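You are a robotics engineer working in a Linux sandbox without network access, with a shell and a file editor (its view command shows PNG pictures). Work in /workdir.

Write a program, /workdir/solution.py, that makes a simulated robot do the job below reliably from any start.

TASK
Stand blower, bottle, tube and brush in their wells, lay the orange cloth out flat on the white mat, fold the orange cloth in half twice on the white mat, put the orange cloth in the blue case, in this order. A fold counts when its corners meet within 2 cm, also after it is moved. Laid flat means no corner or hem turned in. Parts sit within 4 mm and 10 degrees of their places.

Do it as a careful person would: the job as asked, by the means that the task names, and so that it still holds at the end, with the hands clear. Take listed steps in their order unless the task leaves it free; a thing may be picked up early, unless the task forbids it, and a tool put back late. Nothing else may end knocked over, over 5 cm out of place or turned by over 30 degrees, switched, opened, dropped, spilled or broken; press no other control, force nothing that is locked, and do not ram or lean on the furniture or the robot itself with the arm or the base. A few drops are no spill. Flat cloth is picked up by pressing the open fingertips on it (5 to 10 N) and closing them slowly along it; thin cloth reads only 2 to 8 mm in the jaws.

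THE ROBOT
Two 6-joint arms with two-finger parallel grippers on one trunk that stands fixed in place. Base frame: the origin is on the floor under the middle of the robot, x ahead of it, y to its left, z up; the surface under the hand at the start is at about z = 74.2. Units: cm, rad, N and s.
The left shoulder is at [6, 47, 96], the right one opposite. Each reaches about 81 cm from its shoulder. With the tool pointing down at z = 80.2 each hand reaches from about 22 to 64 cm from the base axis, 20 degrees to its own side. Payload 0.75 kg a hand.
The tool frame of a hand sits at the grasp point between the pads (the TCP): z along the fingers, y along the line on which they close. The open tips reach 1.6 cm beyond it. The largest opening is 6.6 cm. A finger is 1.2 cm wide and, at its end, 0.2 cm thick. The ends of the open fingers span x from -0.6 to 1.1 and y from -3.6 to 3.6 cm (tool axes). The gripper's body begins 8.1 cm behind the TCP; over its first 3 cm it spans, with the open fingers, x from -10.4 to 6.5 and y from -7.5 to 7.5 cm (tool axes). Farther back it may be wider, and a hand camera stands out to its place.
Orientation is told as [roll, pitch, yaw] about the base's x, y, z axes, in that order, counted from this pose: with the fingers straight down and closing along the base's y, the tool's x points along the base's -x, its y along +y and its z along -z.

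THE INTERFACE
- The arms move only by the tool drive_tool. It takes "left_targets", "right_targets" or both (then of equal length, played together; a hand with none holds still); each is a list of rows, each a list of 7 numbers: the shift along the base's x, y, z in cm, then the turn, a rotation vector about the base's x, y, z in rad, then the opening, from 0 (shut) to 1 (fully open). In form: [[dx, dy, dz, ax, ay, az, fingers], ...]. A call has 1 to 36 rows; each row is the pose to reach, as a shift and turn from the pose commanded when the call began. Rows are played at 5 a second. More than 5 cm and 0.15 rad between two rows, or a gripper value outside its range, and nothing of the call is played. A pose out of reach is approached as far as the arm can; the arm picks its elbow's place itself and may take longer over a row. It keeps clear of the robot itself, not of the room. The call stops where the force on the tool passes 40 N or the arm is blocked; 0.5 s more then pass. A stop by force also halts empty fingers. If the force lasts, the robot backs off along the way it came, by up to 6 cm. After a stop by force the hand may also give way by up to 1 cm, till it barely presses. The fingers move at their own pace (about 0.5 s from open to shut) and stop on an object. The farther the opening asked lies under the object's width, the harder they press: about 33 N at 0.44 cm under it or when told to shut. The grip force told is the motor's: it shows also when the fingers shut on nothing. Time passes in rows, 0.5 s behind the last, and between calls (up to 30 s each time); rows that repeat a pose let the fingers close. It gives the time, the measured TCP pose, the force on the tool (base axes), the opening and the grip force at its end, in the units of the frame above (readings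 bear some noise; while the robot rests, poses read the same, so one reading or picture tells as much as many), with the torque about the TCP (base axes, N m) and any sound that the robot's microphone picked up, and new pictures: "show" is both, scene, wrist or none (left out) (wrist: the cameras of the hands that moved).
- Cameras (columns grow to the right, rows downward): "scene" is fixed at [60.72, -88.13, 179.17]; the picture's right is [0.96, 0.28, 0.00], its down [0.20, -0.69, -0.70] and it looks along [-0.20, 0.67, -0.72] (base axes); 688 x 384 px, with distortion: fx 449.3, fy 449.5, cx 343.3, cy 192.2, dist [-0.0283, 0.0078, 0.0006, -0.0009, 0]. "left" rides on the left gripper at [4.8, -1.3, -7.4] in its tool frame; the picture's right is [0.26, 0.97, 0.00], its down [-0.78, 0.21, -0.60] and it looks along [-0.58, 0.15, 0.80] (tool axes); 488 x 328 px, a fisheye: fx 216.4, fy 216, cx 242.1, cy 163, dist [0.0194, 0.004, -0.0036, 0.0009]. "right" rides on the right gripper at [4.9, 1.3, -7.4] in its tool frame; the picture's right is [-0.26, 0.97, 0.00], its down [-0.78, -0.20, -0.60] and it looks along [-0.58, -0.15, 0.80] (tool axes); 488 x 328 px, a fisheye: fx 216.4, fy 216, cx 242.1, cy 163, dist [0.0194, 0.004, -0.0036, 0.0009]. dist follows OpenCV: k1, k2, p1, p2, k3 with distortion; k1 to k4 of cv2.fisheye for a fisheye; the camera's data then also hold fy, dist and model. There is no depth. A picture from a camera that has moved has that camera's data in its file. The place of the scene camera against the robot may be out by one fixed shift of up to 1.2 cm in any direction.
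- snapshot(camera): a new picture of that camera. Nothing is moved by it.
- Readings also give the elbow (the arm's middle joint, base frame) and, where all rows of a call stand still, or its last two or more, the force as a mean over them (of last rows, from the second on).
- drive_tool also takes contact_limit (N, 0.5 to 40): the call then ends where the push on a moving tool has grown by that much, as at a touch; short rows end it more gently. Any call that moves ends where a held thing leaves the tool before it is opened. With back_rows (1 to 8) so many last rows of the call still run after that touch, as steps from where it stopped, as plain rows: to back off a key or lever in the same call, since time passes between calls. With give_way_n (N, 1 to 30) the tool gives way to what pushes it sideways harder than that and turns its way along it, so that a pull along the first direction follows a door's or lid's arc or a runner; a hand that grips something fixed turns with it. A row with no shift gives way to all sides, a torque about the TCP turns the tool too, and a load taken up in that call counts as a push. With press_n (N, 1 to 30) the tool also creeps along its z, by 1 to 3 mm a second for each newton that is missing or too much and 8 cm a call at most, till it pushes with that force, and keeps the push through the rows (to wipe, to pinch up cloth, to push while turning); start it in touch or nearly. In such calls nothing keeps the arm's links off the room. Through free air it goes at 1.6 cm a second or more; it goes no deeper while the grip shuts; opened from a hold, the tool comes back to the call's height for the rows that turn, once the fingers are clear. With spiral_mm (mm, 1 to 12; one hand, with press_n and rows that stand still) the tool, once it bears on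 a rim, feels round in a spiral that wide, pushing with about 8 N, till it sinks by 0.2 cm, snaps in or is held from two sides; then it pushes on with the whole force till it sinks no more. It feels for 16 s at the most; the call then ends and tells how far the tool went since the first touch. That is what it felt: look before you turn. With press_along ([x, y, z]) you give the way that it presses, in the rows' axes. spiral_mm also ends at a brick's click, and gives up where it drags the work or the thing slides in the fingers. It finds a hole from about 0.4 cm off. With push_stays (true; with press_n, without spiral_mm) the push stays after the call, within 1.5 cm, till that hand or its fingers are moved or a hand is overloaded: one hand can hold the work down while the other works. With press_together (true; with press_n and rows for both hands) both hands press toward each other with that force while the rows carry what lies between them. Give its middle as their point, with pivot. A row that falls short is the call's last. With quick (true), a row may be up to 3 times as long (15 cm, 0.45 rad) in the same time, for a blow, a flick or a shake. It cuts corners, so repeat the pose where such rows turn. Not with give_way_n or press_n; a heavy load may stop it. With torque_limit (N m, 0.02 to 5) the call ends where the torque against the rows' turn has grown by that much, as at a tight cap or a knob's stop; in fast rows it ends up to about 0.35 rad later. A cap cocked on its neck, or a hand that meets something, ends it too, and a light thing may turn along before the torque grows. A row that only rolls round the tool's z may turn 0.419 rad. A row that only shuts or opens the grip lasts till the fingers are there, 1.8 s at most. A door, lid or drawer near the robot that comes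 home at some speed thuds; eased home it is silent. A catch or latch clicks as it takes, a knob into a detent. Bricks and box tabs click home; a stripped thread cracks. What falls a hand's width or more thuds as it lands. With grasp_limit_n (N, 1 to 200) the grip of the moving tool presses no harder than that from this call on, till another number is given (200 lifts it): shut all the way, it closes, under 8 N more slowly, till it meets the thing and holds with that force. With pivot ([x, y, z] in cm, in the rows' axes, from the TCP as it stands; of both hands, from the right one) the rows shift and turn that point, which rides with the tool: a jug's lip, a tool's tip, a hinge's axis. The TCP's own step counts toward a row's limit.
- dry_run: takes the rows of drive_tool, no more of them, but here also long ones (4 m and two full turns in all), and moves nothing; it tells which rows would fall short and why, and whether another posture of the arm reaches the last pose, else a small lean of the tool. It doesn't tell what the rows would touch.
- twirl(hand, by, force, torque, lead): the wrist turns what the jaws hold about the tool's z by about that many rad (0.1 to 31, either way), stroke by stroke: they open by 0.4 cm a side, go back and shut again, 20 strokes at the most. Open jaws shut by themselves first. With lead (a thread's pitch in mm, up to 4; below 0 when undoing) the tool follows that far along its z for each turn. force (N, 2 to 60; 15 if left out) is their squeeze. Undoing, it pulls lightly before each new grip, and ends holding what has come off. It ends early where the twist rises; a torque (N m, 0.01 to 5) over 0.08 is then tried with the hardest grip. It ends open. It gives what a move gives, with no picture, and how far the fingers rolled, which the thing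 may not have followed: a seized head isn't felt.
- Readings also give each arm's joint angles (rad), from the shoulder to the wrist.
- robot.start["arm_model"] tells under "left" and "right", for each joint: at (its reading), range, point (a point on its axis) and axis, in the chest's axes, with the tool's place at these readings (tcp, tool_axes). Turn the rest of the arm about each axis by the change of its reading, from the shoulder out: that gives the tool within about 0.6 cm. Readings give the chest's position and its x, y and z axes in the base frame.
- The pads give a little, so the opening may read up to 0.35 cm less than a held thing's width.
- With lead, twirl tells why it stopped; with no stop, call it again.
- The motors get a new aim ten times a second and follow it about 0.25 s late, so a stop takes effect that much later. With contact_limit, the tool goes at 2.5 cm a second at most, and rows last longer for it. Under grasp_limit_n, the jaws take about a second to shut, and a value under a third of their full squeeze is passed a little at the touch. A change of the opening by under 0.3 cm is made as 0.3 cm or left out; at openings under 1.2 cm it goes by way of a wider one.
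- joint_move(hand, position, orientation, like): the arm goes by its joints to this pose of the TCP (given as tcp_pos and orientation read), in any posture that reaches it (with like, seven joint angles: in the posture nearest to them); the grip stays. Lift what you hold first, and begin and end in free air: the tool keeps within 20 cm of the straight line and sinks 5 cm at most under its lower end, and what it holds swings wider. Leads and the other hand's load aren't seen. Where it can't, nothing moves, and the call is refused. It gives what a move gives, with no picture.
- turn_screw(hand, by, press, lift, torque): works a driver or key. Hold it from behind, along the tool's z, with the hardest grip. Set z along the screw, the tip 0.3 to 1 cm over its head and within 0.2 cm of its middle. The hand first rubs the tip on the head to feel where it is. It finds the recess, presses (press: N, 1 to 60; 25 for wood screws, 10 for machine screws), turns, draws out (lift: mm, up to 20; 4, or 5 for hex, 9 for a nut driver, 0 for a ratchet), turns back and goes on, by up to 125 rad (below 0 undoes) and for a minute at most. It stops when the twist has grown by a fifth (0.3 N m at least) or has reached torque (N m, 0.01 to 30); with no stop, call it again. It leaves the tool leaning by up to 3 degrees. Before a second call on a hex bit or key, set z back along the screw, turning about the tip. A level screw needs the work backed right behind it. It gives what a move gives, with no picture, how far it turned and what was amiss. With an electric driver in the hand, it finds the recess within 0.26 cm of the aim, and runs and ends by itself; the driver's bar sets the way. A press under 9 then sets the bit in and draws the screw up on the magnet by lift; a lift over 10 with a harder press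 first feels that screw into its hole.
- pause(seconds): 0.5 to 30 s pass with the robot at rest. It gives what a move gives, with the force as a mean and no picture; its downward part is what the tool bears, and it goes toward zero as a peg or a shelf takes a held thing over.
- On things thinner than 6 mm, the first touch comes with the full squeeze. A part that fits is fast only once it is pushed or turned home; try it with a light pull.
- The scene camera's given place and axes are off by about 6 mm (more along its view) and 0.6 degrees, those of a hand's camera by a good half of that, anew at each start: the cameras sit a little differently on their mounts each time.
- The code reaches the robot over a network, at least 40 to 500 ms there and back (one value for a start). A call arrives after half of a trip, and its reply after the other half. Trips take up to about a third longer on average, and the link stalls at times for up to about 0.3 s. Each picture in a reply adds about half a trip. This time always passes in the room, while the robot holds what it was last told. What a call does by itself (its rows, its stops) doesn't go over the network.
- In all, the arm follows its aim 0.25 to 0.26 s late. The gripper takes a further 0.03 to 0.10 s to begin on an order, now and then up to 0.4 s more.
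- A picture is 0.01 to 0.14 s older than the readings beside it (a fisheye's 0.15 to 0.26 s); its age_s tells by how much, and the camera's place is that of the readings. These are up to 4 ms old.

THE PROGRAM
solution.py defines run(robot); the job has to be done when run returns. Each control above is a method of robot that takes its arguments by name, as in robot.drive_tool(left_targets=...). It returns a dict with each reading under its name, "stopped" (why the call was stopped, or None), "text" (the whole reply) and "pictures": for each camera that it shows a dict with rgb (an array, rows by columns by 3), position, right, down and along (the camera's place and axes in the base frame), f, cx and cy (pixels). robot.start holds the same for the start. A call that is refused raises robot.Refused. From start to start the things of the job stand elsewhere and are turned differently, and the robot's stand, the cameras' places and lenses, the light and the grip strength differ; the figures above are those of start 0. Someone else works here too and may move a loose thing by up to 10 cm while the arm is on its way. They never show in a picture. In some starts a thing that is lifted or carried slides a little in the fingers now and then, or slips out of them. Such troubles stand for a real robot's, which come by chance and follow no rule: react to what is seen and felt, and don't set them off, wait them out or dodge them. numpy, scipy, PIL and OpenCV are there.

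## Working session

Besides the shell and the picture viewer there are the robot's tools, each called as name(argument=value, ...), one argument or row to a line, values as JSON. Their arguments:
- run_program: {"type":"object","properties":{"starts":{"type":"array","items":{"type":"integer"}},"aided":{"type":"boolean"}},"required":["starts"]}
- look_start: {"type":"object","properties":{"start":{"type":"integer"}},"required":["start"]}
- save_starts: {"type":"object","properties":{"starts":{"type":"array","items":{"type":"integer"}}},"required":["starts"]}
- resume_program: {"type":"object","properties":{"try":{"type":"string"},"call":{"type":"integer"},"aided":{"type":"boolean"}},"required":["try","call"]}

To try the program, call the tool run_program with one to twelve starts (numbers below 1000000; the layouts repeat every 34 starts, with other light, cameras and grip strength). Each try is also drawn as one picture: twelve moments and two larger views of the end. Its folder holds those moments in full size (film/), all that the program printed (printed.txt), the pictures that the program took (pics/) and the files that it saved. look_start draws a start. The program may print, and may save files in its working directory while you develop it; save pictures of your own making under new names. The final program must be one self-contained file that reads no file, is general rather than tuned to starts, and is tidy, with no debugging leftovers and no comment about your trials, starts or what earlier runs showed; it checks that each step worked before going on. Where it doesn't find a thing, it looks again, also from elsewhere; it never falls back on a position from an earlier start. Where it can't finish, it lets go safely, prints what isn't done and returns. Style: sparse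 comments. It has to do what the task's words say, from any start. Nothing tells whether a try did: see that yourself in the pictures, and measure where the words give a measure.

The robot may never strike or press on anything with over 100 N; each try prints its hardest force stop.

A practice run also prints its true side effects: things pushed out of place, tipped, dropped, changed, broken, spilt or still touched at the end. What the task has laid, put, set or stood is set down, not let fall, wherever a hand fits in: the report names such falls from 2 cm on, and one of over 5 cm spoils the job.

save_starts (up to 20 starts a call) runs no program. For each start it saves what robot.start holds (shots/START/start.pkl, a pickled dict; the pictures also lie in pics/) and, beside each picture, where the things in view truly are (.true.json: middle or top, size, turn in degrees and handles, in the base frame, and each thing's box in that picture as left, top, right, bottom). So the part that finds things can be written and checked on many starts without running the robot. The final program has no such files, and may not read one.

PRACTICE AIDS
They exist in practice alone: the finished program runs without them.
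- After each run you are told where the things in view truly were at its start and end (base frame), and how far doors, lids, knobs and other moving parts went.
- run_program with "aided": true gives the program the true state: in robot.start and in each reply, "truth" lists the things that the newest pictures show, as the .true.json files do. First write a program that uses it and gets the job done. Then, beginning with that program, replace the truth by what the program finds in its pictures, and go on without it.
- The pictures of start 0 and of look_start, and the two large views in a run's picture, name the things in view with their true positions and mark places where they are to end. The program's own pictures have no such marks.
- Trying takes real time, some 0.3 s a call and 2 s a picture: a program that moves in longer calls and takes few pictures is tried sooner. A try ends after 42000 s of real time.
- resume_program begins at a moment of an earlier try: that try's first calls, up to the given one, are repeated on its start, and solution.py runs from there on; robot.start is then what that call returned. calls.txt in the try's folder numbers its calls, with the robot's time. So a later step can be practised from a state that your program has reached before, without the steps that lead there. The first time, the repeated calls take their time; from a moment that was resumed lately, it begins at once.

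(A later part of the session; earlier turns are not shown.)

```bash
cd /workdir && cat src/e_outline.py dev.py full.py cloth.py e41.py e46.py
```

```text
# ---------------------------------------------------------------- seeing cloth

SIDE = 29.8
# after no, one and two folds: least and most area, shortest and longest sides, deepest dent
SHAPES = ((815, 920, (28.0, 31.5), 1.0),
          (390, 470, ([13.2, 28, 13.2, 28], [15.9, 31, 15.9, 31]), 1.3),
          (180, 245, (12.8, 16.1), 1.5))


def warmth(rgb):
    return (rgb[..., 0] - rgb[..., 1]) / (rgb.sum(-1) + 20)


class Vertex:
    """A place where the outline turns sharply; it may be a corner of the cloth or only the end of a fold."""

    def __init__(self, outline, index):
        self.index = index
        self.point = outline.at(index)
        self.ways, self.runs, lines, bends = [], [], [], []
        for sense in (1, -1):
            points = outline.at(index + sense * np.arange(3, 14))
            way = np.linalg.svd(points - points.mean(0))[2][0]
            way *= np.sign(way @ (points[-1] - points[0]))
            self.ways.append(way)
            lines.append(points.mean(0))
            bends.append(np.abs(cross(way, points - points.mean(0))).max())
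            self.runs.append(outline.straight_run(index, sense))
        self.angle = np.arccos(np.clip(self.ways[0] @ self.ways[1], -1, 1))
        self.outward = -unit(self.ways[0] + self.ways[1])
        tip = lines[0] + self.ways[0] * cross(lines[1] - lines[0], self.ways[1]) / (cross(*self.ways) + 1e-6)
        self.blunt, self.bend = norm(tip - self.point), max(bends)
        self.score = np.exp(-((self.angle - np.pi / 2) / 0.3) ** 2 - (self.blunt / 0.8) ** 2 - (self.bend / 0.25) ** 2)


class Outline:
    """The outline of the cloth on the table, counterclockwise, as some pictures agree on it."""

    STEP = 0.25

    def __init__(self, views, centre):
        self.views = views
        self.grid = Grid(centre, 42, 0.14)
        cloth, bare = np.any([self.cover(view) for view in views], 0)
        mask = cv2.morphologyEx((cloth & ~bare).astype(np.uint8), cv2.MORPH_CLOSE, np.ones((3, 3)))
        contours = cv2.findContours(mask, cv2.RETR_EXTERNAL, cv2.CHAIN_APPROX_NONE)[0]
        self.area = max(map(cv2.contourArea, contours), default=0) * self.grid.step**2
        if self.area < 50:
            raise Lost("the cloth is not in sight")
        contour = max(contours, key=cv2.contourArea)
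        self.mask = cv2.drawContours(np.zeros_like(mask), [contour], -1, 1, -1) > 0
        self.centre = at_height(self.grid.xy[self.mask].mean(0), MAT_Z)
        self.whole = np.sum(ndimage.binary_dilation(self.mask, iterations=2) & ~cloth & ~bare) < 25
        points = ndimage.gaussian_filter1d(self.grid.origin + self.grid.step * contour[:, 0, ::-1], 1.2, axis=0, mode="wrap")
        if cross(points, np.roll(points, -1, 0)).sum() < 0:
            points = points[::-1]
        length = np.r_[0, np.cumsum(norm(np.diff(points, axis=0)))]
        self.points = at_height(np.c_[[np.interp(np.arange(0, length[-1], self.STEP), length, c) for c in points.T]].T, MAT_Z)
        ahead, behind = (unit(np.roll(self.points, shift, 0) - self.points) for shift in (-7, 7))
        sharpness = np.where(cross(ahead, behind) > 0, (ahead * behind).sum(1), -1)
        peaks = (sharpness > -0.8) & (sharpness == ndimage.maximum_filter1d(sharpness, 13, mode="wrap"))
        self.vertices = [Vertex(self, index) for index in np.flatnonzero(peaks)]

    def cover(self, view):
        """Where the picture shows cloth, and where it shows that there is none."""
        rgb = self.grid.draw(view, view.colours(), MAT_Z + 0.1)
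        warm = warmth(rgb) > 0.085
        return warm, ~warm & ((rgb.max(-1) > 85) | (greenness(rgb) > 0.06))

    def moved_in(self, view):
        return np.sum(ndimage.binary_erosion(self.mask, iterations=9) & self.cover(view)[1]) * self.grid.step**2 > 14

    def at(self, index):
        return self.points[index % len(self.points)]

    def straight_run(self, index, sense):
        """For how many steps from this point on the outline stays about straight."""
        points = self.at(index + sense * np.arange(int(SIDE / self.STEP) + 4))
        for count in range(8, len(points), 2):
            chord = points[count] - points[0]
            if np.abs(cross(unit(chord), points[:count] - points[0])).max() > 0.3 + 0.03 * norm(chord):
                break
        return count - 2

    def depth(self, points):
        """How far points lie inside the outline."""
        contour = self.points[:, :2].astype(np.float32)
        return np.array([cv2.pointPolygonTest(contour, (float(x), float(y)), True) for x, y, _ in np.atleast_2d(points)])

    def quad(self, yaw=0.0):
        """Where straight lines fitted to the four sides meet, counterclockwise from the near right."""
        corners = at_height(cv2.boxPoints(cv2.minAreaRect(self.points[:, :2].astype(np.float32))), MAT_Z)
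        middle = corners.mean(0)
        corners = np.array(sorted(corners, key=lambda corner: wrap(bearing(corner - middle) - yaw)))
        for _ in range(2):
            lines = []
            for a, b in zip(corners, np.roll(corners, -1, 0)):
                share, inside = (self.points - a) @ (b - a) / norm(b - a) ** 2, cross(unit(b - a), self.points - a)
                near = self.points[(np.abs(share - 0.5) < 0.42) & (inside < 4)]
                if len(near) < 8:
                    return corners
                fit = cv2.fitLine(near[:, :2].astype(np.float32), cv2.DIST_L1, 0, 0.01, 0.01).ravel()
                lines.append((at_height(fit[2:], MAT_Z), at_height(fit[:2], 0.0)))
            corners = np.array([p + u * cross(q - p, v) / (cross(u, v) + 1e-6) for (p, u), (q, v) in zip(lines[-1:] + lines, lines)])
        return corners

    def sides(self):
        """The lengths of the right, far, left and near side."""
        return norm(np.roll(self.quad(), -1, 0) - self.quad())

    def yaw(self):
        near_right, far_right, far_left, near_left = self.quad()
        return bearing(far_right + far_left - near_right - near_left)

    def dents(self):
        """How far the outline falls short of its four corners, and of its sides at the most."""
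        corners = self.quad()
        along = np.vstack([np.linspace(a, b, 21)[2:-2] for a, b in zip(corners, np.roll(corners, -1, 0))])
        return -self.depth(corners), -self.depth(along).min()

    def is_folded(self, times):
        """Whether this is the outline of the whole cloth, a half or a quarter of it, with nothing turned in or standing out."""
        least, most, (short, long), dent = SHAPES[times]
        sides, (corners, along) = self.sides(), self.dents()
        return (self.whole and least < self.area < most and corners.max() < dent and along < dent + 0.3
                and np.all(sides > short) and np.all(sides < long))


import pickle, time, os, glob
np.set_printoptions(suppress=True, linewidth=200, precision=2)
def state_of(c):
    d={k:v for k,v in c.__dict__.items() if k not in ('robot','left','right','arms','reading','holder','outline','packed')}; d['npacked']=[i.name for i in c.packed]
    a=[{k:v for k,v in arm.__dict__.items() if k not in ('rig','sightings','finger_edges')} for arm in c.arms]
    return d,a,{k:v for k,v in c.reading.items() if k!='pictures'}
class U(pickle.Unpickler):
    def find_class(self,m,n):
        return globals()[n] if n in globals() and isinstance(globals()[n],type) else super().find_class(m,n)
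def plain(o):
    if isinstance(o,dict): return {k:plain(v) for k,v in o.items()}
    if isinstance(o,(list,tuple)): return type(o)(plain(v) for v in o)
    if type(o).__module__==__name__: return {'__cls':type(o).__name__,**plain(o.__dict__)}
    return o
def unplain(o):
    if isinstance(o,dict):
        d={k:unplain(v) for k,v in o.items()}
        if '__cls' in d:
            x=object.__new__(globals()[d.pop('__cls')]); x.__dict__.update(d); return x
        return d
    if isinstance(o,(list,tuple)): return type(o)(unplain(v) for v in o)
    return o
def dump(o,name): pickle.dump(plain(o),open(name+'.pkl','wb'))
def load(name): return unplain(pickle.load(open(name if name.endswith('.pkl') else name+'.pkl','rb')))
def checkpoint(c,name):
    dump(state_of(c),name); print('CHECKPOINT',name,'t',c.reading['t'],flush=True)
def restore(cls,robot,name):
    d,a,rd=load(name)
    c=object.__new__(cls); c.__dict__.update(d); c.robot=robot
    c.reading={**rd,**(robot.start if robot else {})}
    c.arms=[]
    for x in a:
        arm=object.__new__(Arm); arm.__dict__.update(x); arm.rig=c; arm.sightings=[]; arm.finger_edges=None; c.arms.append(arm)
    c.arms=tuple(c.arms); c.left,c.right=c.arms
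    c.packed=[i for i in c.items if i.name in d.get('npacked',[p.name for p in d.get('packed',[])])]; c.holder=c.outline=None; c.cloth_state='x'
    if len(c.packed)==4: c.heap=c.heap[:0]
    return c
def truth(c,name):
    return next((t for t in c.reading.get('truth',[]) if name in t['name']),None)
def sheet(ims,name,cols=3,scale=1):
    ims=[np.nan_to_num(i).clip(0,255).astype(np.uint8) for i in ims]
    ims=[cv2.cvtColor(i,8) if i.ndim==2 else i for i in ims]
    H=max(i.shape[0] for i in ims); W=max(i.shape[1] for i in ims)
    ims=[cv2.copyMakeBorder(i,0,H-i.shape[0],0,W-i.shape[1],0) for i in ims]
    while len(ims)%cols: ims.append(ims[0]*0)
    im=np.vstack([np.hstack(ims[i:i+cols]) for i in range(0,len(ims),cols)])
    if scale!=1: im=cv2.resize(im,None,fx=scale,fy=scale,interpolation=cv2.INTER_AREA if scale<1 else cv2.INTER_CUBIC)
    cv2.imwrite(name,im[:,:,::-1])
def log(*a):
    print(*[str(x).replace('np.float64','').replace('array','') if not isinstance(x,float) else round(x,2) for x in a],file=open('log.txt','a'),flush=True)
def ct(c):
    t=truth(c,'cloth')
    return t and f"own {t['own_corners']} open {t['lies_open']} top {t['top_z']}"
class Exp:
    def __init__(s,robot,name):
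        s.c=c=restore(Job if 'Job' in globals() else Folder,robot,name); c.__dict__.setdefault('misses',0); c.wary=True; c.laid=None; s.ims=[]; s.t=time.time()
        for a in c.arms: a.grip=1.0 if a.opening>6.3 else 0.0 if a.opening<1 else a.opening/6.6
    def snap(s,*a,tag=''):
        c=s.c
        for x in a:
            v=c.scene() if x is None else c.look(x); im=v.rgb
            if x is None:
                u=v.project(c.mat.point(0,0,12)).astype(int); x0=int(np.clip(u[0]-122,0,688-244)); y0=int(np.clip(u[1]-82,0,384-164))
                im=cv2.resize(im[y0:y0+164,x0:x0+244],None,fx=2,fy=2,interpolation=cv2.INTER_CUBIC)
            im=im.copy(); cv2.putText(im,f'{len(s.ims)} {tag}',(5,20),0,.6,(255,255,0),2); s.ims.append(im)
        log(len(s.ims)-1,tag,c.reading['t'],round(time.time()-s.t),ct(c),c.left.opening,c.right.opening)
        sheet(s.ims,'sheet.png',4,.8)
        return v
    def own(s): return np.array(truth(s.c,'cloth')['own_corners'])
def pinch(c,goals,width=4.0,force=4,z=MAT_Z,hover=6,rows=6):
    def at(a,h):
        p,R=goals[a]; return at_height(p,z+h)-R@TIP,R
    c.move({a:[at(a,hover)] for a in goals},{a:width/6.6 for a in goals})
    c.move({a:[at(a,0.8)] for a in goals},step=1.5); c.settle({a:at(a,0.8) for a in goals},.2,1)
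    for a in goals:
        for k in range(4):
            z0=a.tip[2]
            r=c.call('drive_tool',**{a.name+'_targets':[[0]*6+[a.grip]]*5},press_n=force,press_along=[0,0,-1])
            log('  pressed',a.tip,r[a.name+'_contact_force'],r['stopped'],r['t'])
            if z0-a.tip[2]<0.08 and k or a.tip[2]<z+.35: break
        r=c.call('drive_tool',**{a.name+'_targets':[[0]*6+[float(g)] for g in np.r_[np.linspace(a.grip,0,rows+1)[1:],0]]},press_n=force,press_along=[0,0,-1])
        a.grip=0; a.play[1:3]=1
        log('  closed',a.tip,r[a.name+'_contact_force'],r['stopped'],a.opening,r['t'],ct(c))
def held(c,x,z,half,turn,y=0):
    # turn: +45deg = far corner bisector, 0 = along x, -45deg = near corner bisector
    return {a:(c.mat.point(x,y+a.side*half,z),(0 if a.side>0 else np.pi)+a.side*turn) for a in c.arms}
def run2(c,*ws,**k): return c.trace({a:[w[a] for w in ws] for a in c.arms},**k)
def forces(c): return c.reading['left_contact_force'],c.reading['right_contact_force']
def lay(e,near=-15.5):
    c=e.c; L,R=c.arms
    c.move({a:[(a.pose[0]+6*UP,a.pose[1])] for a in c.arms})
    h=min(10,norm(L.tip-R.tip)/2)
    run2(c,held(c,-2,22,h,.2),held(c,0,33,9.5,0))
    run2(c,held(c,0,33,10.7,0),step=.4)
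    r=run2(c,held(c,0,33,16,0),contact_limit=5,step=.4)
    d=norm(L.tip-R.tip); log('stretch',r,d,forces(c)); h=d/2-.5
    run2(c,held(c,6,33,h,0)); e.snap(None); log(forces(c))
    r=run2(c,held(c,near+30,30,h,0),held(c,near+27,25.5,h,0),held(c,near+14,13,h,-.2),held(c,near+3,3,h,-.7),held(c,near,.8,h,-.78),step=2)
    log(r,forces(c),L.tip,R.tip); e.snap(None,L,R)
    c.fingers({L:.3,R:.3},3); e.snap(L,R)
    run2(c,held(c,near-3,.8,h+3,-.78),held(c,near-3,8,h+3,-.78),step=1)
    c.move({a:[(c.mat.point(-10,a.side*14,24),attitude(-a.side*.9,-.1))] for a in c.arms},{L:1,R:1}); e.snap(None,L,R)
def reach_pinch(c,a,p,yaw):
    for t in np.arange(0,.9,.1):
        A=attitude(yaw,t)
        if a.inverse(at_height(p,MAT_Z-.5)-A@TIP+1.5*heading(yaw),A) is not None: log('tilt',t); return p,A
def pinch2(c,goals,force=4,z=MAT_Z,rows=7,keep=1.0):
    # goals: arm -> (outer finger point, outward bearing, closing bearing, width)
    def at(a,h):
        p,out,cl,w=goals[a]; return at_height(p-keep*w/2*heading(out),z+h),cl
    def pose(a,h):
        p,cl=at(a,h); yaw=cl-np.pi/2
        for t in np.arange(0,.9,.05):
            A=attitude(yaw,t); wr=at(a,0)[0]-A@TIP-20*A[:,2]
            if norm(wr-a.shoulder)<EASY_REACH: break
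        return p-A@TIP,A
    c.move({a:[pose(a,6)] for a in goals},{a:goals[a][3]/6.6 for a in goals})
    c.move({a:[pose(a,0.8)] for a in goals},step=1.5); c.settle({a:pose(a,0.8) for a in goals},.15,2)
    log(' aim',[a.tip-at(a,.8)[0] for a in goals])
    for k in range(4):
        z0={a:a.tip[2] for a in goals}
        r=c.call('drive_tool',**{a.name+'_targets':[[0]*6+[a.grip]]*5 for a in goals},press_n=force,press_along=[0,0,-1])
        log('  pressed',[a.tip-at(a,0)[0] for a in goals],forces(c),r['stopped'],r['t'])
        if all(z0[a]-a.tip[2]<0.08 and k or a.tip[2]<z+.35 for a in goals): break
    r=c.call('drive_tool',**{a.name+'_targets':[[*map(float,-keep*s*goals[a][3]/2*heading(goals[a][1])),0,0,0,float(a.grip*(1-s))] for s in np.r_[np.linspace(0,1,rows+1)[1:],1]] for a in goals},press_n=force,press_along=[0,0,-1])
    for a in goals: a.grip=0; a.play[1:3]=1
    log('  closed',[a.tip for a in goals],forces(c),r['stopped'],[a.opening for a in goals],r['t'],ct(c))
def overview(e,tag=''):
    c=e.c
    c.move({a:[(c.mat.point(-10,a.side*15,24),attitude(-a.side*.9,-.1))] for a in c.arms},{a:1 for a in c.arms}); e.snap(None,*c.arms,tag=tag)
def slope(a): return np.degrees(a.pose[1][2,1])
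def press(c,arms,rows,force):
    return c.call('drive_tool',**{a.name+'_targets':rows[a] for a in arms},press_n=force,press_along=[0,0,-1])
def pinch3(c,a,p,cl,w,force=4,bias=0,fix=True,rows=7):
    def pose(h):
        A=attitude(cl-np.pi/2); A=rot(A[:,0]*-np.radians(bias))@A; return at_height(p,MAT_Z+h)-A@TIP,A
< truncated lines 267-423 >
...-(f+1)*inward},{arm:lean}); corners_log(c,'  back')
def prows(c,arm,poses,grips,press=None):
    # rows as relative tool poses from the present one
    p0,R0=arm.pose
    rows=[[*map(float,p-p0),*map(float,rotvec(R@R0.T)),float(g)] for (p,R),g in zip(poses,grips)]
    k=dict(press_n=press,press_along=[0,0,-1]) if press else {}
    arm.grip=grips[-1]
    return c.call('drive_tool',**{arm.name+'_targets':rows},grasp_limit_n=200,**k)['stopped']
def finger_pose(point,R,sign,w):
    # pose with the finger on the side sign of tool y at point
    return point-R@(TIP+[0,sign*w/2,0]),R
def grip_trial(c,arm,kind,edge,inward,flip,idx,f=4,slope=.05,press=5,lift=7,push=3):
    s=-1 if flip else 1; o0=cc(c); cl=bearing(s*inward); ax=np.cross(inward,UP)
    if kind=='edge':
        w=min(6.6,f+1); g=Grip(edge+(f-w/2)*inward,cl,w,w/2*inward,slope=s*slope); assert c.can_take(arm,g); c.pinch({arm:g},press,200,0.0)
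    if kind=='top':
        w=f; g=Grip(edge+(.8+w/2)*inward,cl,w,w/2*inward,slope=s*slope); assert c.can_take(arm,g); c.pinch({arm:g},press,200,0.0); f=f+.8
    if kind=='arc':
        w=f+1; g=Grip(edge+(f-w/2)*inward,cl,w,w/2*inward,slope=s*slope); assert c.can_take(arm,g); c.touch_down({arm:g},press)
        c.bear_down({arm:[(x/2*inward,(w-x)/6.6) for x in (.6,1.2,1.7,1.7)]},press); w-=1.7
        p,R=arm.pose; inner=p+R@(TIP+[0,s*w/2,0]); sh=np.r_[np.linspace(0,1,7)[1:],1]
        prows(c,arm,[finger_pose(inner,rot(-ax*min(.5,x))@R,s,w*(1-x)) for x in sh],list((1-sh)*w/6.6),press)
    if kind=='scoop':
        w=4.0; R=rot(ax*slope)@attitude(cl-np.pi/2); low=at_height(edge-1.2*inward,MAT_Z)
        c.take_turn(arm); c.go(arm,finger_pose(low+8*UP,R,-s,w),finger_pose(low+.6*UP,R,-s,w),grip=w/6.6); c.land([arm],press)
        log('  landed',arm.pose[0]+arm.pose[1]@(TIP+[0,-s*w/2,0])-low,arm.force)
        c.bear_down({arm:[(x*inward,arm.grip) for x in np.linspace(0,1.2+push,9)[1:]]},press); snap(c,'in',arm); log('  in',cc(c)[idx]-o0[idx])
        p,R=arm.pose; outer=p+R@(TIP+[0,-s*w/2,0]); sh=np.r_[np.linspace(0,1,7)[1:],1]
        prows(c,arm,[finger_pose(outer,rot(-ax*x*.3)@R,-s,w*(1-x)) for x in sh],list((1-sh)*w/6.6),press); f=push
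    o1=cc(c); a=arm.opening; snap(c,f'{kind} f{f} s{slope}',arm)
    c.trace({arm:[(arm.tip+lift*UP+.3*lift*inward,cl)]},step=1.2); o2=cc(c)
    log('TRY',kind,arm.name,'f',f,'slope',slope,'F',press,'open',a,arm.opening,c.reading[arm.name+'_grasp_force'],'z',o2[idx,2]-MAT_Z,'moved',(o1-o0)[idx]@inward,'from tip',norm(o2-arm.tip)[idx],'pair',norm(o2[idx[0]]-o2[idx[1]]))
    c.trace({arm:[(at_height(edge+f*inward,MAT_Z+.6),cl)]},step=1.2)
    c.release({arm:-(f+1)*inward}); log('    back',(cc(c)-o0)[idx].ravel())
class Still:
    def moved_in(s,v): return False
def left_end(c): o=cc(c); return at_height([o[[1,2],0].max()+2,o[[1,2],1].max()],MAT_Z),np.array([0,-1,0.]),True,[1,2]
def right_hem(c): o=cc(c); return at_height([o[[0,3],0].min(),o[[0,3],1].max()+2],MAT_Z),np.array([1,0,0.]),False,[0,3]
def rel(c,tag):
    if not truth(c,'cloth'): return log(tag,[(a.opening,c.reading[a.name+'_grasp_force']) for a in c.arms if a.opening<1.5])
    o=cc(c); m=o.mean(0); p=pairs(c)
    log(tag,'mid',m[:2],' '.join(f'{i}:({a:.1f} {b:.1f} {z:.1f})' for i,(a,b,z) in enumerate(np.c_[(o-m)[:,:2],o[:,2]-MAT_Z])),'pairs',p,[(a.opening,c.reading[a.name+'_grasp_force']) for a in c.arms if a.opening<1.5],'top',truth(c,'cloth')['top_z'])
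def big(c,tag,arm):
    im=c.look(arm).rgb[10:260,100:400]; im=cv2.resize(im,None,fx=1.05,fy=1.05,interpolation=cv2.INTER_CUBIC); cv2.putText(im,tag,(5,20),0,.6,(0,0,255),2); SNAPS.append(im); sheet(SNAPS,'sheet.png',5,1)
def snap(c,tag,*arms):
    v=c.scene(); t=truth(c,'cloth'); p=np.array(t['centre']) if t else c.cloth_at
    u=v.project(p).astype(int); im=cv2.copyMakeBorder(v.rgb,100,100,100,100,0)[u[1]+40:u[1]+150,u[0]+35:u[0]+165]
    im=cv2.resize(im,(315,262),interpolation=cv2.INTER_CUBIC); cv2.putText(im,f'{len(NOTES)} {tag}',(5,20),0,.6,(255,255,0),2); SNAPS.append(im); sheet(SNAPS,"sheet.png",5,1)
    for a in arms: big(c,tag,a)
def two(c,o,hem=2.0,fold=1.2,lean=.45,flip=0,end=1.0,press=9,back=.5,shift=0,low=2.0):
    nr,fr,fl,nl=q=o.quad(); L,R=c.arms
    u=unit(fr+fl-nr-nl); v=np.cross(UP,u); near,far=(nr+nl)/2+shift*v,(fr+fl)/2+shift*v
    G={R:Grip(near+hem*u,bearing(v)+flip*np.pi,6.5,lean=lean*u),L:Grip(far-fold*u,bearing(v),6.5)}
    assert all(c.can_take(a,g) for a,g in G.items())
    log('gap',hands_gap(G[L].pose,G[R].pose),[g.pose[1][:,2] for g in G.values()])
    c.pinch(G,press,200,0); rel(c,'pinch'); snap(c,'pinch',R)
    m=(G[L].point+G[R].point)/2; P={a:m+.98*(g.point-m) for a,g in G.items()}; e=end-m[1]
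    def go(*w,b=0,**k): c.draw({a:[(P[a]+y*v+z*UP,g.closing) for y,z in w] for a,g in G.items()},step=1.5,leans={R:lean*u+b*v},**k)
    go((0,8)); rel(c,'up'); snap(c,'up',R)
    go((3,15),(e+17,15.5),rest=4); rel(c,'hang'); snap(c,'hang',R)
    go((e+15.5,12.5),(e+11,9.5),(e+4,4.5)); rel(c,'low')
    go((e,low),b=back); rel(c,'down'); snap(c,'down',R)
    c.release({R:-3*v+2.5*UP,L:-3*v+2.5*UP},{R:lean*u+back*v}); rel(c,'free')
    c.cloth_at=m+(e+5)*v
    return seen(c,27)
def one(c,o,hem=3.0,shift=0,press=9,top=16,end=-13.5,start=4):
    nr,fr,fl,nl=q=o.quad(); L,R=c.arms
    u=unit(fr+fl-nr-nl); v=np.cross(UP,u); m=(nr+nl)/2+hem*u+shift*v
    g=Grip(m,bearing(v),6.5); assert c.can_take(R,g)
    c.pinch({R:g},press,200,0); rel(c,'pinch'); log(R.tip); snap(c,'pinch',R)
    def go(*w,lean=0,**k): c.draw({R:[(m+y*v+z*UP,g.closing) for y,z in w]},step=1.5,leans={R:lean*v},**k)
    go((0,8),(start,top+4),rest=4); rel(c,'hang'); snap(c,'hang',R)
    go((start-1,top+2),(start-5,top-4),(start-10,8.5),(end+3.5,5)); rel(c,'low'); snap(c,'low')
    go((end,2),lean=.5); rel(c,'down'); snap(c,'down',R)
    c.release({R:-3*v+2.5*UP},{R:.5*v}); rel(c,'free')
    return seen(c,27)
def tiny(c,tag,arm,n=8):
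    im=c.look(arm).rgb[40:230,150:340]; im=cv2.resize(im,(197,197),interpolation=cv2.INTER_AREA); cv2.putText(im,tag,(3,14),0,.45,(0,0,255),1); SNAPS.append(im); sheet(SNAPS,'sheet.png',n,1)
def stages(c,arm,point,closing,w=6.5,press=9,rows=2,drift=0,marks=(5.5,4.5,3.5,2.5,1.3,0),slope=0,tag=''):
    v=heading(closing); g=Grip(point,closing,w,drift*w/2*v,slope=slope); assert c.can_take(arm,g)
    c.touch_down({arm:g},press); o0=cc(c); a=w; tr=[]
    for b in marks:
        sh=np.r_[np.linspace(0,1,rows+1)[1:],1]
        st=c.bear_down({arm:[(s*(a-b)/w*g.drift,(a+(b-a)*s)/6.6) for s in sh]},press,grasp_limit_n=200); a=b
        tr.append(f'{arm.opening:.1f}/{arm.tip[2]-MAT_Z:.2f}/{arm.force[2]:.0f}:'+','.join(f'{x:.1f}' for x in ((cc(c)-o0)[:,1]))); tiny(c,f'{tag} {b}',arm)
    c.call('pause',seconds=1.0); op=arm.opening; o1=cc(c)
    c.trace({arm:[(arm.tip+6*UP,closing)]},step=1.2); o2=cc(c); tiny(c,f'{op} up',arm)
    log('STAGES',tag,'w',w,'F',press,'rows',rows,'open',op,arm.opening,'up',(o2-o0)[:,1],'\n    ',' '.join(tr))
    c.trace({arm:[(g.point+g.drift+.8*UP,closing)]},step=1.2); c.unpinch({arm:g}); tiny(c,'after',arm); log('    back',(cc(c)-o0)[:,:2].ravel())
import json,fcntl
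def popq():
    with open('/workdir/queue.json','r+') as f:
        fcntl.flock(f,fcntl.LOCK_EX); q=json.load(f); v=q.pop(0); f.seek(0); f.truncate(); json.dump(q,f)
    return v
def gather(c,arm,g,press,stop,rise,rows=5):
    c.touch_down({arm:g},press); o0=cc(c)
    sh=np.r_[np.linspace(0,1,rows+1)[1:],1]
    c.bear_down({arm:[(np.zeros(3),(g.width+(stop-g.width)*s)/6.6) for s in sh]},press,grasp_limit_n=200)
    log(' half',arm.opening,arm.tip[2]-MAT_Z,arm.force,(cc(c)-o0)[:,1])
    if stop>0:
        if rise:
            c.trace({arm:[(arm.tip+rise*UP,g.closing)]},step=1); log(' risen',arm.tip[2]-MAT_Z,arm.force,(cc(c)-o0)[:,1])
        c.fingers({arm:0.0},rows=2)
    c.call('pause',seconds=1.0)
    log(' shut',arm.opening,arm.tip[2]-MAT_Z,arm.force,(cc(c)-o0)[:,1]); tiny(c,f'shut {arm.opening}',arm)
    return o0
def topview(c,arm,p,tag,n=8):
    v=c.look_at(arm,p,24); g=Grid(p,13,26/196); im=np.nan_to_num(g.draw(v,v.rgb.astype(np.float32),MAT_Z+.3)).clip(0,255).astype(np.uint8)[::-1,::-1].copy()
    SNAPS.append(im); sheet(SNAPS,'sheet.png',n,1)
def wide(c,tag,arm,n=6):
    im=c.look(arm).rgb[0:250,90:400]; im=cv2.resize(im,(260,210),interpolation=cv2.INTER_AREA); cv2.putText(im,tag,(3,14),0,.45,(0,0,255),1); SNAPS.append(im); sheet(SNAPS,'sheet.png',n,1)
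def snap(c,tag,*arms):
    v=c.scene(); t=truth(c,'cloth'); p=np.array(t['centre']) if t else c.cloth_at
    u=v.project(p).astype(int); im=cv2.copyMakeBorder(v.rgb,100,100,100,100,0)[u[1]+45:u[1]+150,u[0]+35:u[0]+165]
    im=cv2.resize(im,(260,210),interpolation=cv2.INTER_CUBIC); cv2.putText(im,f'{len(NOTES)} {tag}',(5,20),0,.6,(255,255,0),2); SNAPS.append(im); sheet(SNAPS,"sheet.png",6,1)
    for a in arms: wide(c,tag,a)
V={}
def side(c,arm,p,tag,yaw=-np.pi/2,n=6,dist=6,h=4):
    eye(c,arm,p,yaw,dist,h,.6); c.call('pause',seconds=.5); v=c.look(arm); u=v.project(p).astype(int)
    im=cv2.copyMakeBorder(v.rgb,150,150,150,150,0)[u[1]+150-45:u[1]+150+65,u[0]+150-95:u[0]+150+95]; im=cv2.resize(im[::-1,::-1],(260,150),interpolation=cv2.INTER_CUBIC)
    cv2.putText(im,tag,(3,14),0,.45,(0,0,255),1); SNAPS.append(im); sheet(SNAPS,'sheet.png',n,1); rel(c,tag)
    c.go(arm,(arm.pose[0]+7*UP,arm.pose[1]),step=3)
def hands(c,tag,n=6):
    for a in c.arms:
        im=c.look(a).rgb[40:240,120:370][::-1,::-1]; im=cv2.resize(im,(260,210),interpolation=cv2.INTER_CUBIC); cv2.putText(im,a.name[0]+' '+tag,(3,14),0,.45,(0,0,255),1); SNAPS.append(im)
    sheet(SNAPS,'sheet.png',n,1)
def top(c,tag,h=37,half=20):
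    o=c.see_cloth(h); log('   shape',o.sides(),*o.dents()); rel(c,tag); SNAPS.append(draw_note(NOTES[-1],0,210,half,o,label=tag)); sheet(SNAPS,'sheet.png',6); return o
def glide(c,routes,grips=None,step=1.5,rest=1,**k):
    routes={a:[a.pose]+list(r) for a,r in routes.items()}; paths={a:[] for a in routes}
    for leg in range(len(next(iter(routes.values())))-1):
        n=int(max(max(norm(r[leg+1][0]-r[leg][0])/step,norm(rotvec(r[leg+1][1]@r[leg][1].T))/.09) for r in routes.values()))+1
        for a,r in routes.items():
            (p,R),(q,S)=r[leg:leg+2]; p=p+R@TIP; q=q+S@TIP
            for s in np.linspace(0,1,n+1)[1:]:
                T=rot(s*rotvec(S@R.T))@R; paths[a].append((p+s*(q-p)-T@TIP,T))
    return c.follow(paths,grips,rest,**k)
def relu(c,tag,u):
    if not truth(c,'cloth'): return
    o=cc(c); m=o.mean(0); v=np.cross(UP,u)
    log(f'{tag:8}',' '.join(f'{i}:({(p-m)@u:.1f} {(p-m)@v:.1f} {p[2]-MAT_Z:.1f})' for i,p in enumerate(o)),'max',round(float(pairs(c).max()),1),[a.opening for a in c.arms],'top',truth(c,'cloth')['top_z'])
ROUNDS=18
def run(robot):
    def body(c):
        try:
            c.calibrate(); c.calibrated=1; c.pack_items()
            c.park(*c.arms); checkpoint(c,'packed'); log('CALL',c.ncalls)
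            c.pack_cloth(); c.park(*c.arms); log('DONE',c.reading['t'],c.ncalls)
        except Trouble as e:
            log('FAILED',traceback.format_exc()[-500:]); print('FAILED',e); c.let_go_of_all()
    record(Job,robot,body)
def run(robot):
    e=Exp(robot,'/workdir/runs/NAME/packed')
    def body(c):
        c.pack_cloth(); c.park(*c.arms); log('DONE',c.reading['t'],c.ncalls)
    record(e.c,robot,body)
def run(robot):
    e=Exp(robot,'/workdir/runs/029_start3/packed'); V.update(popq()); log('SEEN 0 VARIANT',V)
    def show(c):
        o=seen(c,27); SNAPS.append(draw_note(NOTES[-1],0,210,14,o)); sheet(SNAPS,'sheet.png',6); return o
    def body(c):
        c.cloth_at=c.mat.point(2,0); c.first_fold(c.see_cloth()); ol=c.see_cloth(32); rel(c,'half')
        c.second_fold(ol); rel(c,'free'); o=show(c); c.stow(o); rel(c,'stowed'); show(c)
    record(e.c,robot,body)
def fold2(c,ol):
    A,B=c.arms; H=np.pi/2
    nr,fr,fl,nl=ol.quad(V['slant']); v=unit(nl+fl-nr-fr); u=np.cross(v,UP); o0=cc(c); hem,far=(nr+nl)/2,(fr+fl)/2; cl=bearing(v)
    hem=hem+V.get('bias',0)*v
    g=Grip(hem+V.get('a',5.5)*u,cl,6.5); Rl=attitude(bearing(u),-V.get('away',.3)); g.pose=(g.point-Rl@TIP,Rl)
    w=V.get('w',4.6); tilt=V.get('tilt',.7); R=attitude(bearing(u),tilt); d=V.get('d',2.2); h=V.get('h',.8)
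    def at(x,z): return hem+x*u+z*UP-R@TIP,R
    log(A.reach(g.pose),A.reaches(g.pose),c.room(at(d,0.4)),B.reaches(at(-2,0),at(1.2,0),at(0,20)),hands_gap(g.pose,at(d,h)))
    c.touch_down({A:g},V.get('press',9)); sh=np.r_[np.linspace(0,1,6)[1:],1]
    c.bear_down({A:[(np.zeros(3),(g.width+(V.get('stop',2.7)-g.width)*s)/6.6) for s in sh]},V.get('press',9),grasp_limit_n=200)
    log(' ridge',A.opening,(A.tip-g.point)@v,(cc(c)-o0)@v); hem=hem+((A.tip-g.point)@v)*v
    c.go(B,at(-6,10),at(-2.5,3),grip=w/6.6); c.go(B,at(d-1.5,h+.7),step=1); c.go(B,at(d,h),step=.8); wide(c,'open',B)
    c.fingers({B:0.},rows=5,grasp_limit_n=200); c.call('pause',seconds=.5); log(' shut',B.opening,(B.tip-hem)@np.array([u,v,UP]).T,(cc(c)-o0)@v); wide(c,f'shut {B.opening}',B)
    c.lift_off([A])
    g=Grip(far-V.get('c',2.2)*u,cl,V.get('cw',5.0)); assert c.can_take(A,g)
    c.take_turn=lambda a:None; c.outline=Still(); c.pinch({A:g},7,200); relu(c,'pinched',u)
    P={a:at_height(a.tip,MAT_Z) for a in c.arms}; P[A]=P[A]-.3*u; way=-v; go=V.get('go',4)
    def lay(*places,**k):
        glide(c,{A:[A.hand(P[A]+(go-b)*way+z*UP,cl,-l*.4*way) for b,z,l in places],
                 B:[(P[B]+(go-b)*way+(z+V.get('dz',0))*UP-(S:=rot(u*l*V.get('roll',.4))@R)@TIP,S) for b,z,l in places]},**k)
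    lay((go,4,0),(go,16,0),(22,17,0),rest=4); relu(c,'hang',u); snap(c,'hang',B)
    lay((20.5,14,0),(16,11,0)); relu(c,'touch',u)
    lay((8,5,.3),(3,3.2,.7),(0,V.get('low',1.2),1)); relu(c,'down',u); wide(c,'down',B)
    c.fingers({A:.2}); c.go(A,(A.pose[0]-3*A.pose[1][:,2],A.pose[1]),(A.pose[0]+8*UP+2*way,A.pose[1]),step=1); relu(c,'A free',u)
    if V.get('iron',1):
        p=at_height(B.tip,MAT_Z)+V.get('from',4)*v+(V.get('inset',1.6)-d)*u
        g=Grip(p,cl,0.0); Rl=A.hand(p,cl,.45*way)[1]; g.pose=(p-Rl@TIP,Rl); log(' gap',hands_gap(g.pose,B.pose),hands_gap((g.pose[0]+10*UP,Rl),B.pose))
        c.go(A,(g.pose[0]+7*UP+5*v,Rl),(g.pose[0]+2.5*UP+v,Rl),(g.pose[0]+.8*UP,Rl),grip=0.,step=1.5); c.land([A],V.get('F',2)); relu(c,'landed',u)
        c.bear_down({A:[(x*v,0.) for x in np.arange(.7,V.get('run',9.5),.7)]},V.get('F',2)); relu(c,'ironed',u); log(A.force,B.force); wide(c,'ironed',B); c.lift_off([A])
    c.fingers({B:.2}); c.go(B,(B.pose[0]-3.5*B.pose[1][:,2],B.pose[1]),(B.pose[0]-4*u+8*UP,B.pose[1]),step=1); relu(c,'free',u)
    c.cloth_at=(hem+far)/2+(go-7)*way; del c.take_turn
def run(robot):
    e=Exp(robot,'/workdir/runs/029_start3/packed'); V.update(slant=.6,end=[4,4]); V.update(popq()); log('SEEN 0 VARIANT',V)
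    def show(c):
        o=seen(c,27); SNAPS.append(draw_note(NOTES[-1],0,210,14,o)); sheet(SNAPS,'sheet.png',6); return o
    def body(c):
        c.cloth_at=c.mat.point(2,0); c.first_fold(c.see_cloth()); ol=c.see_cloth(32)
        fold2(c,ol); o=show(c); side(c,c.right,cc(c).mean(0),'corners',.9)
    record(e.c,robot,body)
```

```bash
cd /workdir && cat runs/089_start3/printed.txt | cut -c1-260; echo ------; cat runs/087_start3/printed.txt | cut -c1-260; cat t7.py; cat both.py brief.sh many.py multi.py
```

```text
------
from t5 import *
for m in MATS:
    at(m)
    for off in ((0,1),(-1,0)):
        o=O(c.mat.point(*off)); out=[]; t=time.time()
        for k,name in enumerate(('right','far','left','near')):
            for a,b in ((k,(k+1)%4),((k+1)%4,k)):
                h=c.lay_plan(o,o.vertices[a],o.vertices[b])
                if h:
                    h.keep_off(c.obstacles(),min(15,65.5-m[0]) if h.way>0 else -16); out.append(f"{name}({[g.rank for g in h.grips.values()]} w{h.way:.0f} gap {h.gap():.0f} aside {h.aside})")
        G={a:Grip(o.centre+[0,12.9*a.side,0],np.pi/2-a.side*np.pi/2,4.) for a in c.arms}
        p=c.mat.point(*np.clip(c.mat.local(HALF_AT), (-11.5, -1.5), (4, 3.8)))+[.7,-.5,0]
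        print(m,off,*out,[c.can_take(a,g) for a,g in G.items()],bool(c.middle_grips(p-[7.4,0,0],p+[7.4,0,0])),round(time.time()-t,1))
from lib import *
import sys
d='runs/'+sys.argv[1] if len(sys.argv)>1 else sorted(glob.glob('runs/*'))[-1]; N=[load(f) for f in sorted(glob.glob(d+'/note??.pkl'))]
parts=[]
if N:
    sheet([draw_note(n,0,316,24,label=str(i)) for i,n in enumerate(N)],'v/c.png',5); parts.append(cv2.imread('v/c.png'))
if os.path.exists(d+'/sheet.png') and len(sys.argv)<3: parts.append(cv2.imread(d+'/sheet.png'))
if parts:
    W=max(p.shape[1] for p in parts)
    cv2.imwrite('v/a.png',np.vstack([cv2.copyMakeBorder(x,0,0,0,W-x.shape[1],0) for x in parts]))
L=open(d+'/log.txt').read(); L=L[max(0,L.find('SEEN 0')):]
if len(sys.argv)<3: print(d); print(''.join(l[:210].rstrip()+'\n' for l in L.splitlines()))
#!/bin/bash
python3 both.py $1 | cut -c1-170 | grep -v "^ *[0-9.]* *down\|closing\|pinched\|   pull\|stroke\|^STEP spread" | sed -e 's/pairs.*top/top/' -e 's/True (\(.*\)) 0:.*/(\1)/' -e 's/CALL//' | awk '/^SEEN/{printf "\n%s",$0;next} /^   shape|^   true/{printf "%s",$0;next} {printf "\n   %s",$0}' | sed -e 's/   */ /g'
import sys,glob,cv2,numpy as np,os
ds=sorted(glob.glob('runs/*'))[-int(sys.argv[1]):]; P=[]
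for d in ds:
    L=open(d+'/log.txt').read(); print(d); print(''.join(l[:170].rstrip()+'\n' for l in L[max(0,L.find('SEEN 0')):].splitlines() if not l.startswith(('  down','  closing','  pinched','  hang'))),end='')
    if os.path.exists(d+'/sheet.png'): P.append(cv2.imread(d+'/sheet.png'))
W=max(p.shape[1] for p in P); cv2.imwrite('v/a.png',np.vstack([cv2.copyMakeBorder(x,0,0,0,W-x.shape[1],0) for x in P]))
from lib import *
import sys
rows=[]
for name in sys.argv[1:]:
    d='runs/'+name; N=[load(f) for f in sorted(glob.glob(d+'/note??.pkl'))]
    ims=[draw_note(n,0,176,24,label=str(i)) for i,n in enumerate(N)]
    ims+= [np.zeros_like(ims[0])]*(-len(ims)%9)
    rows+=ims
sheet(rows,'v/a.png',9)
```

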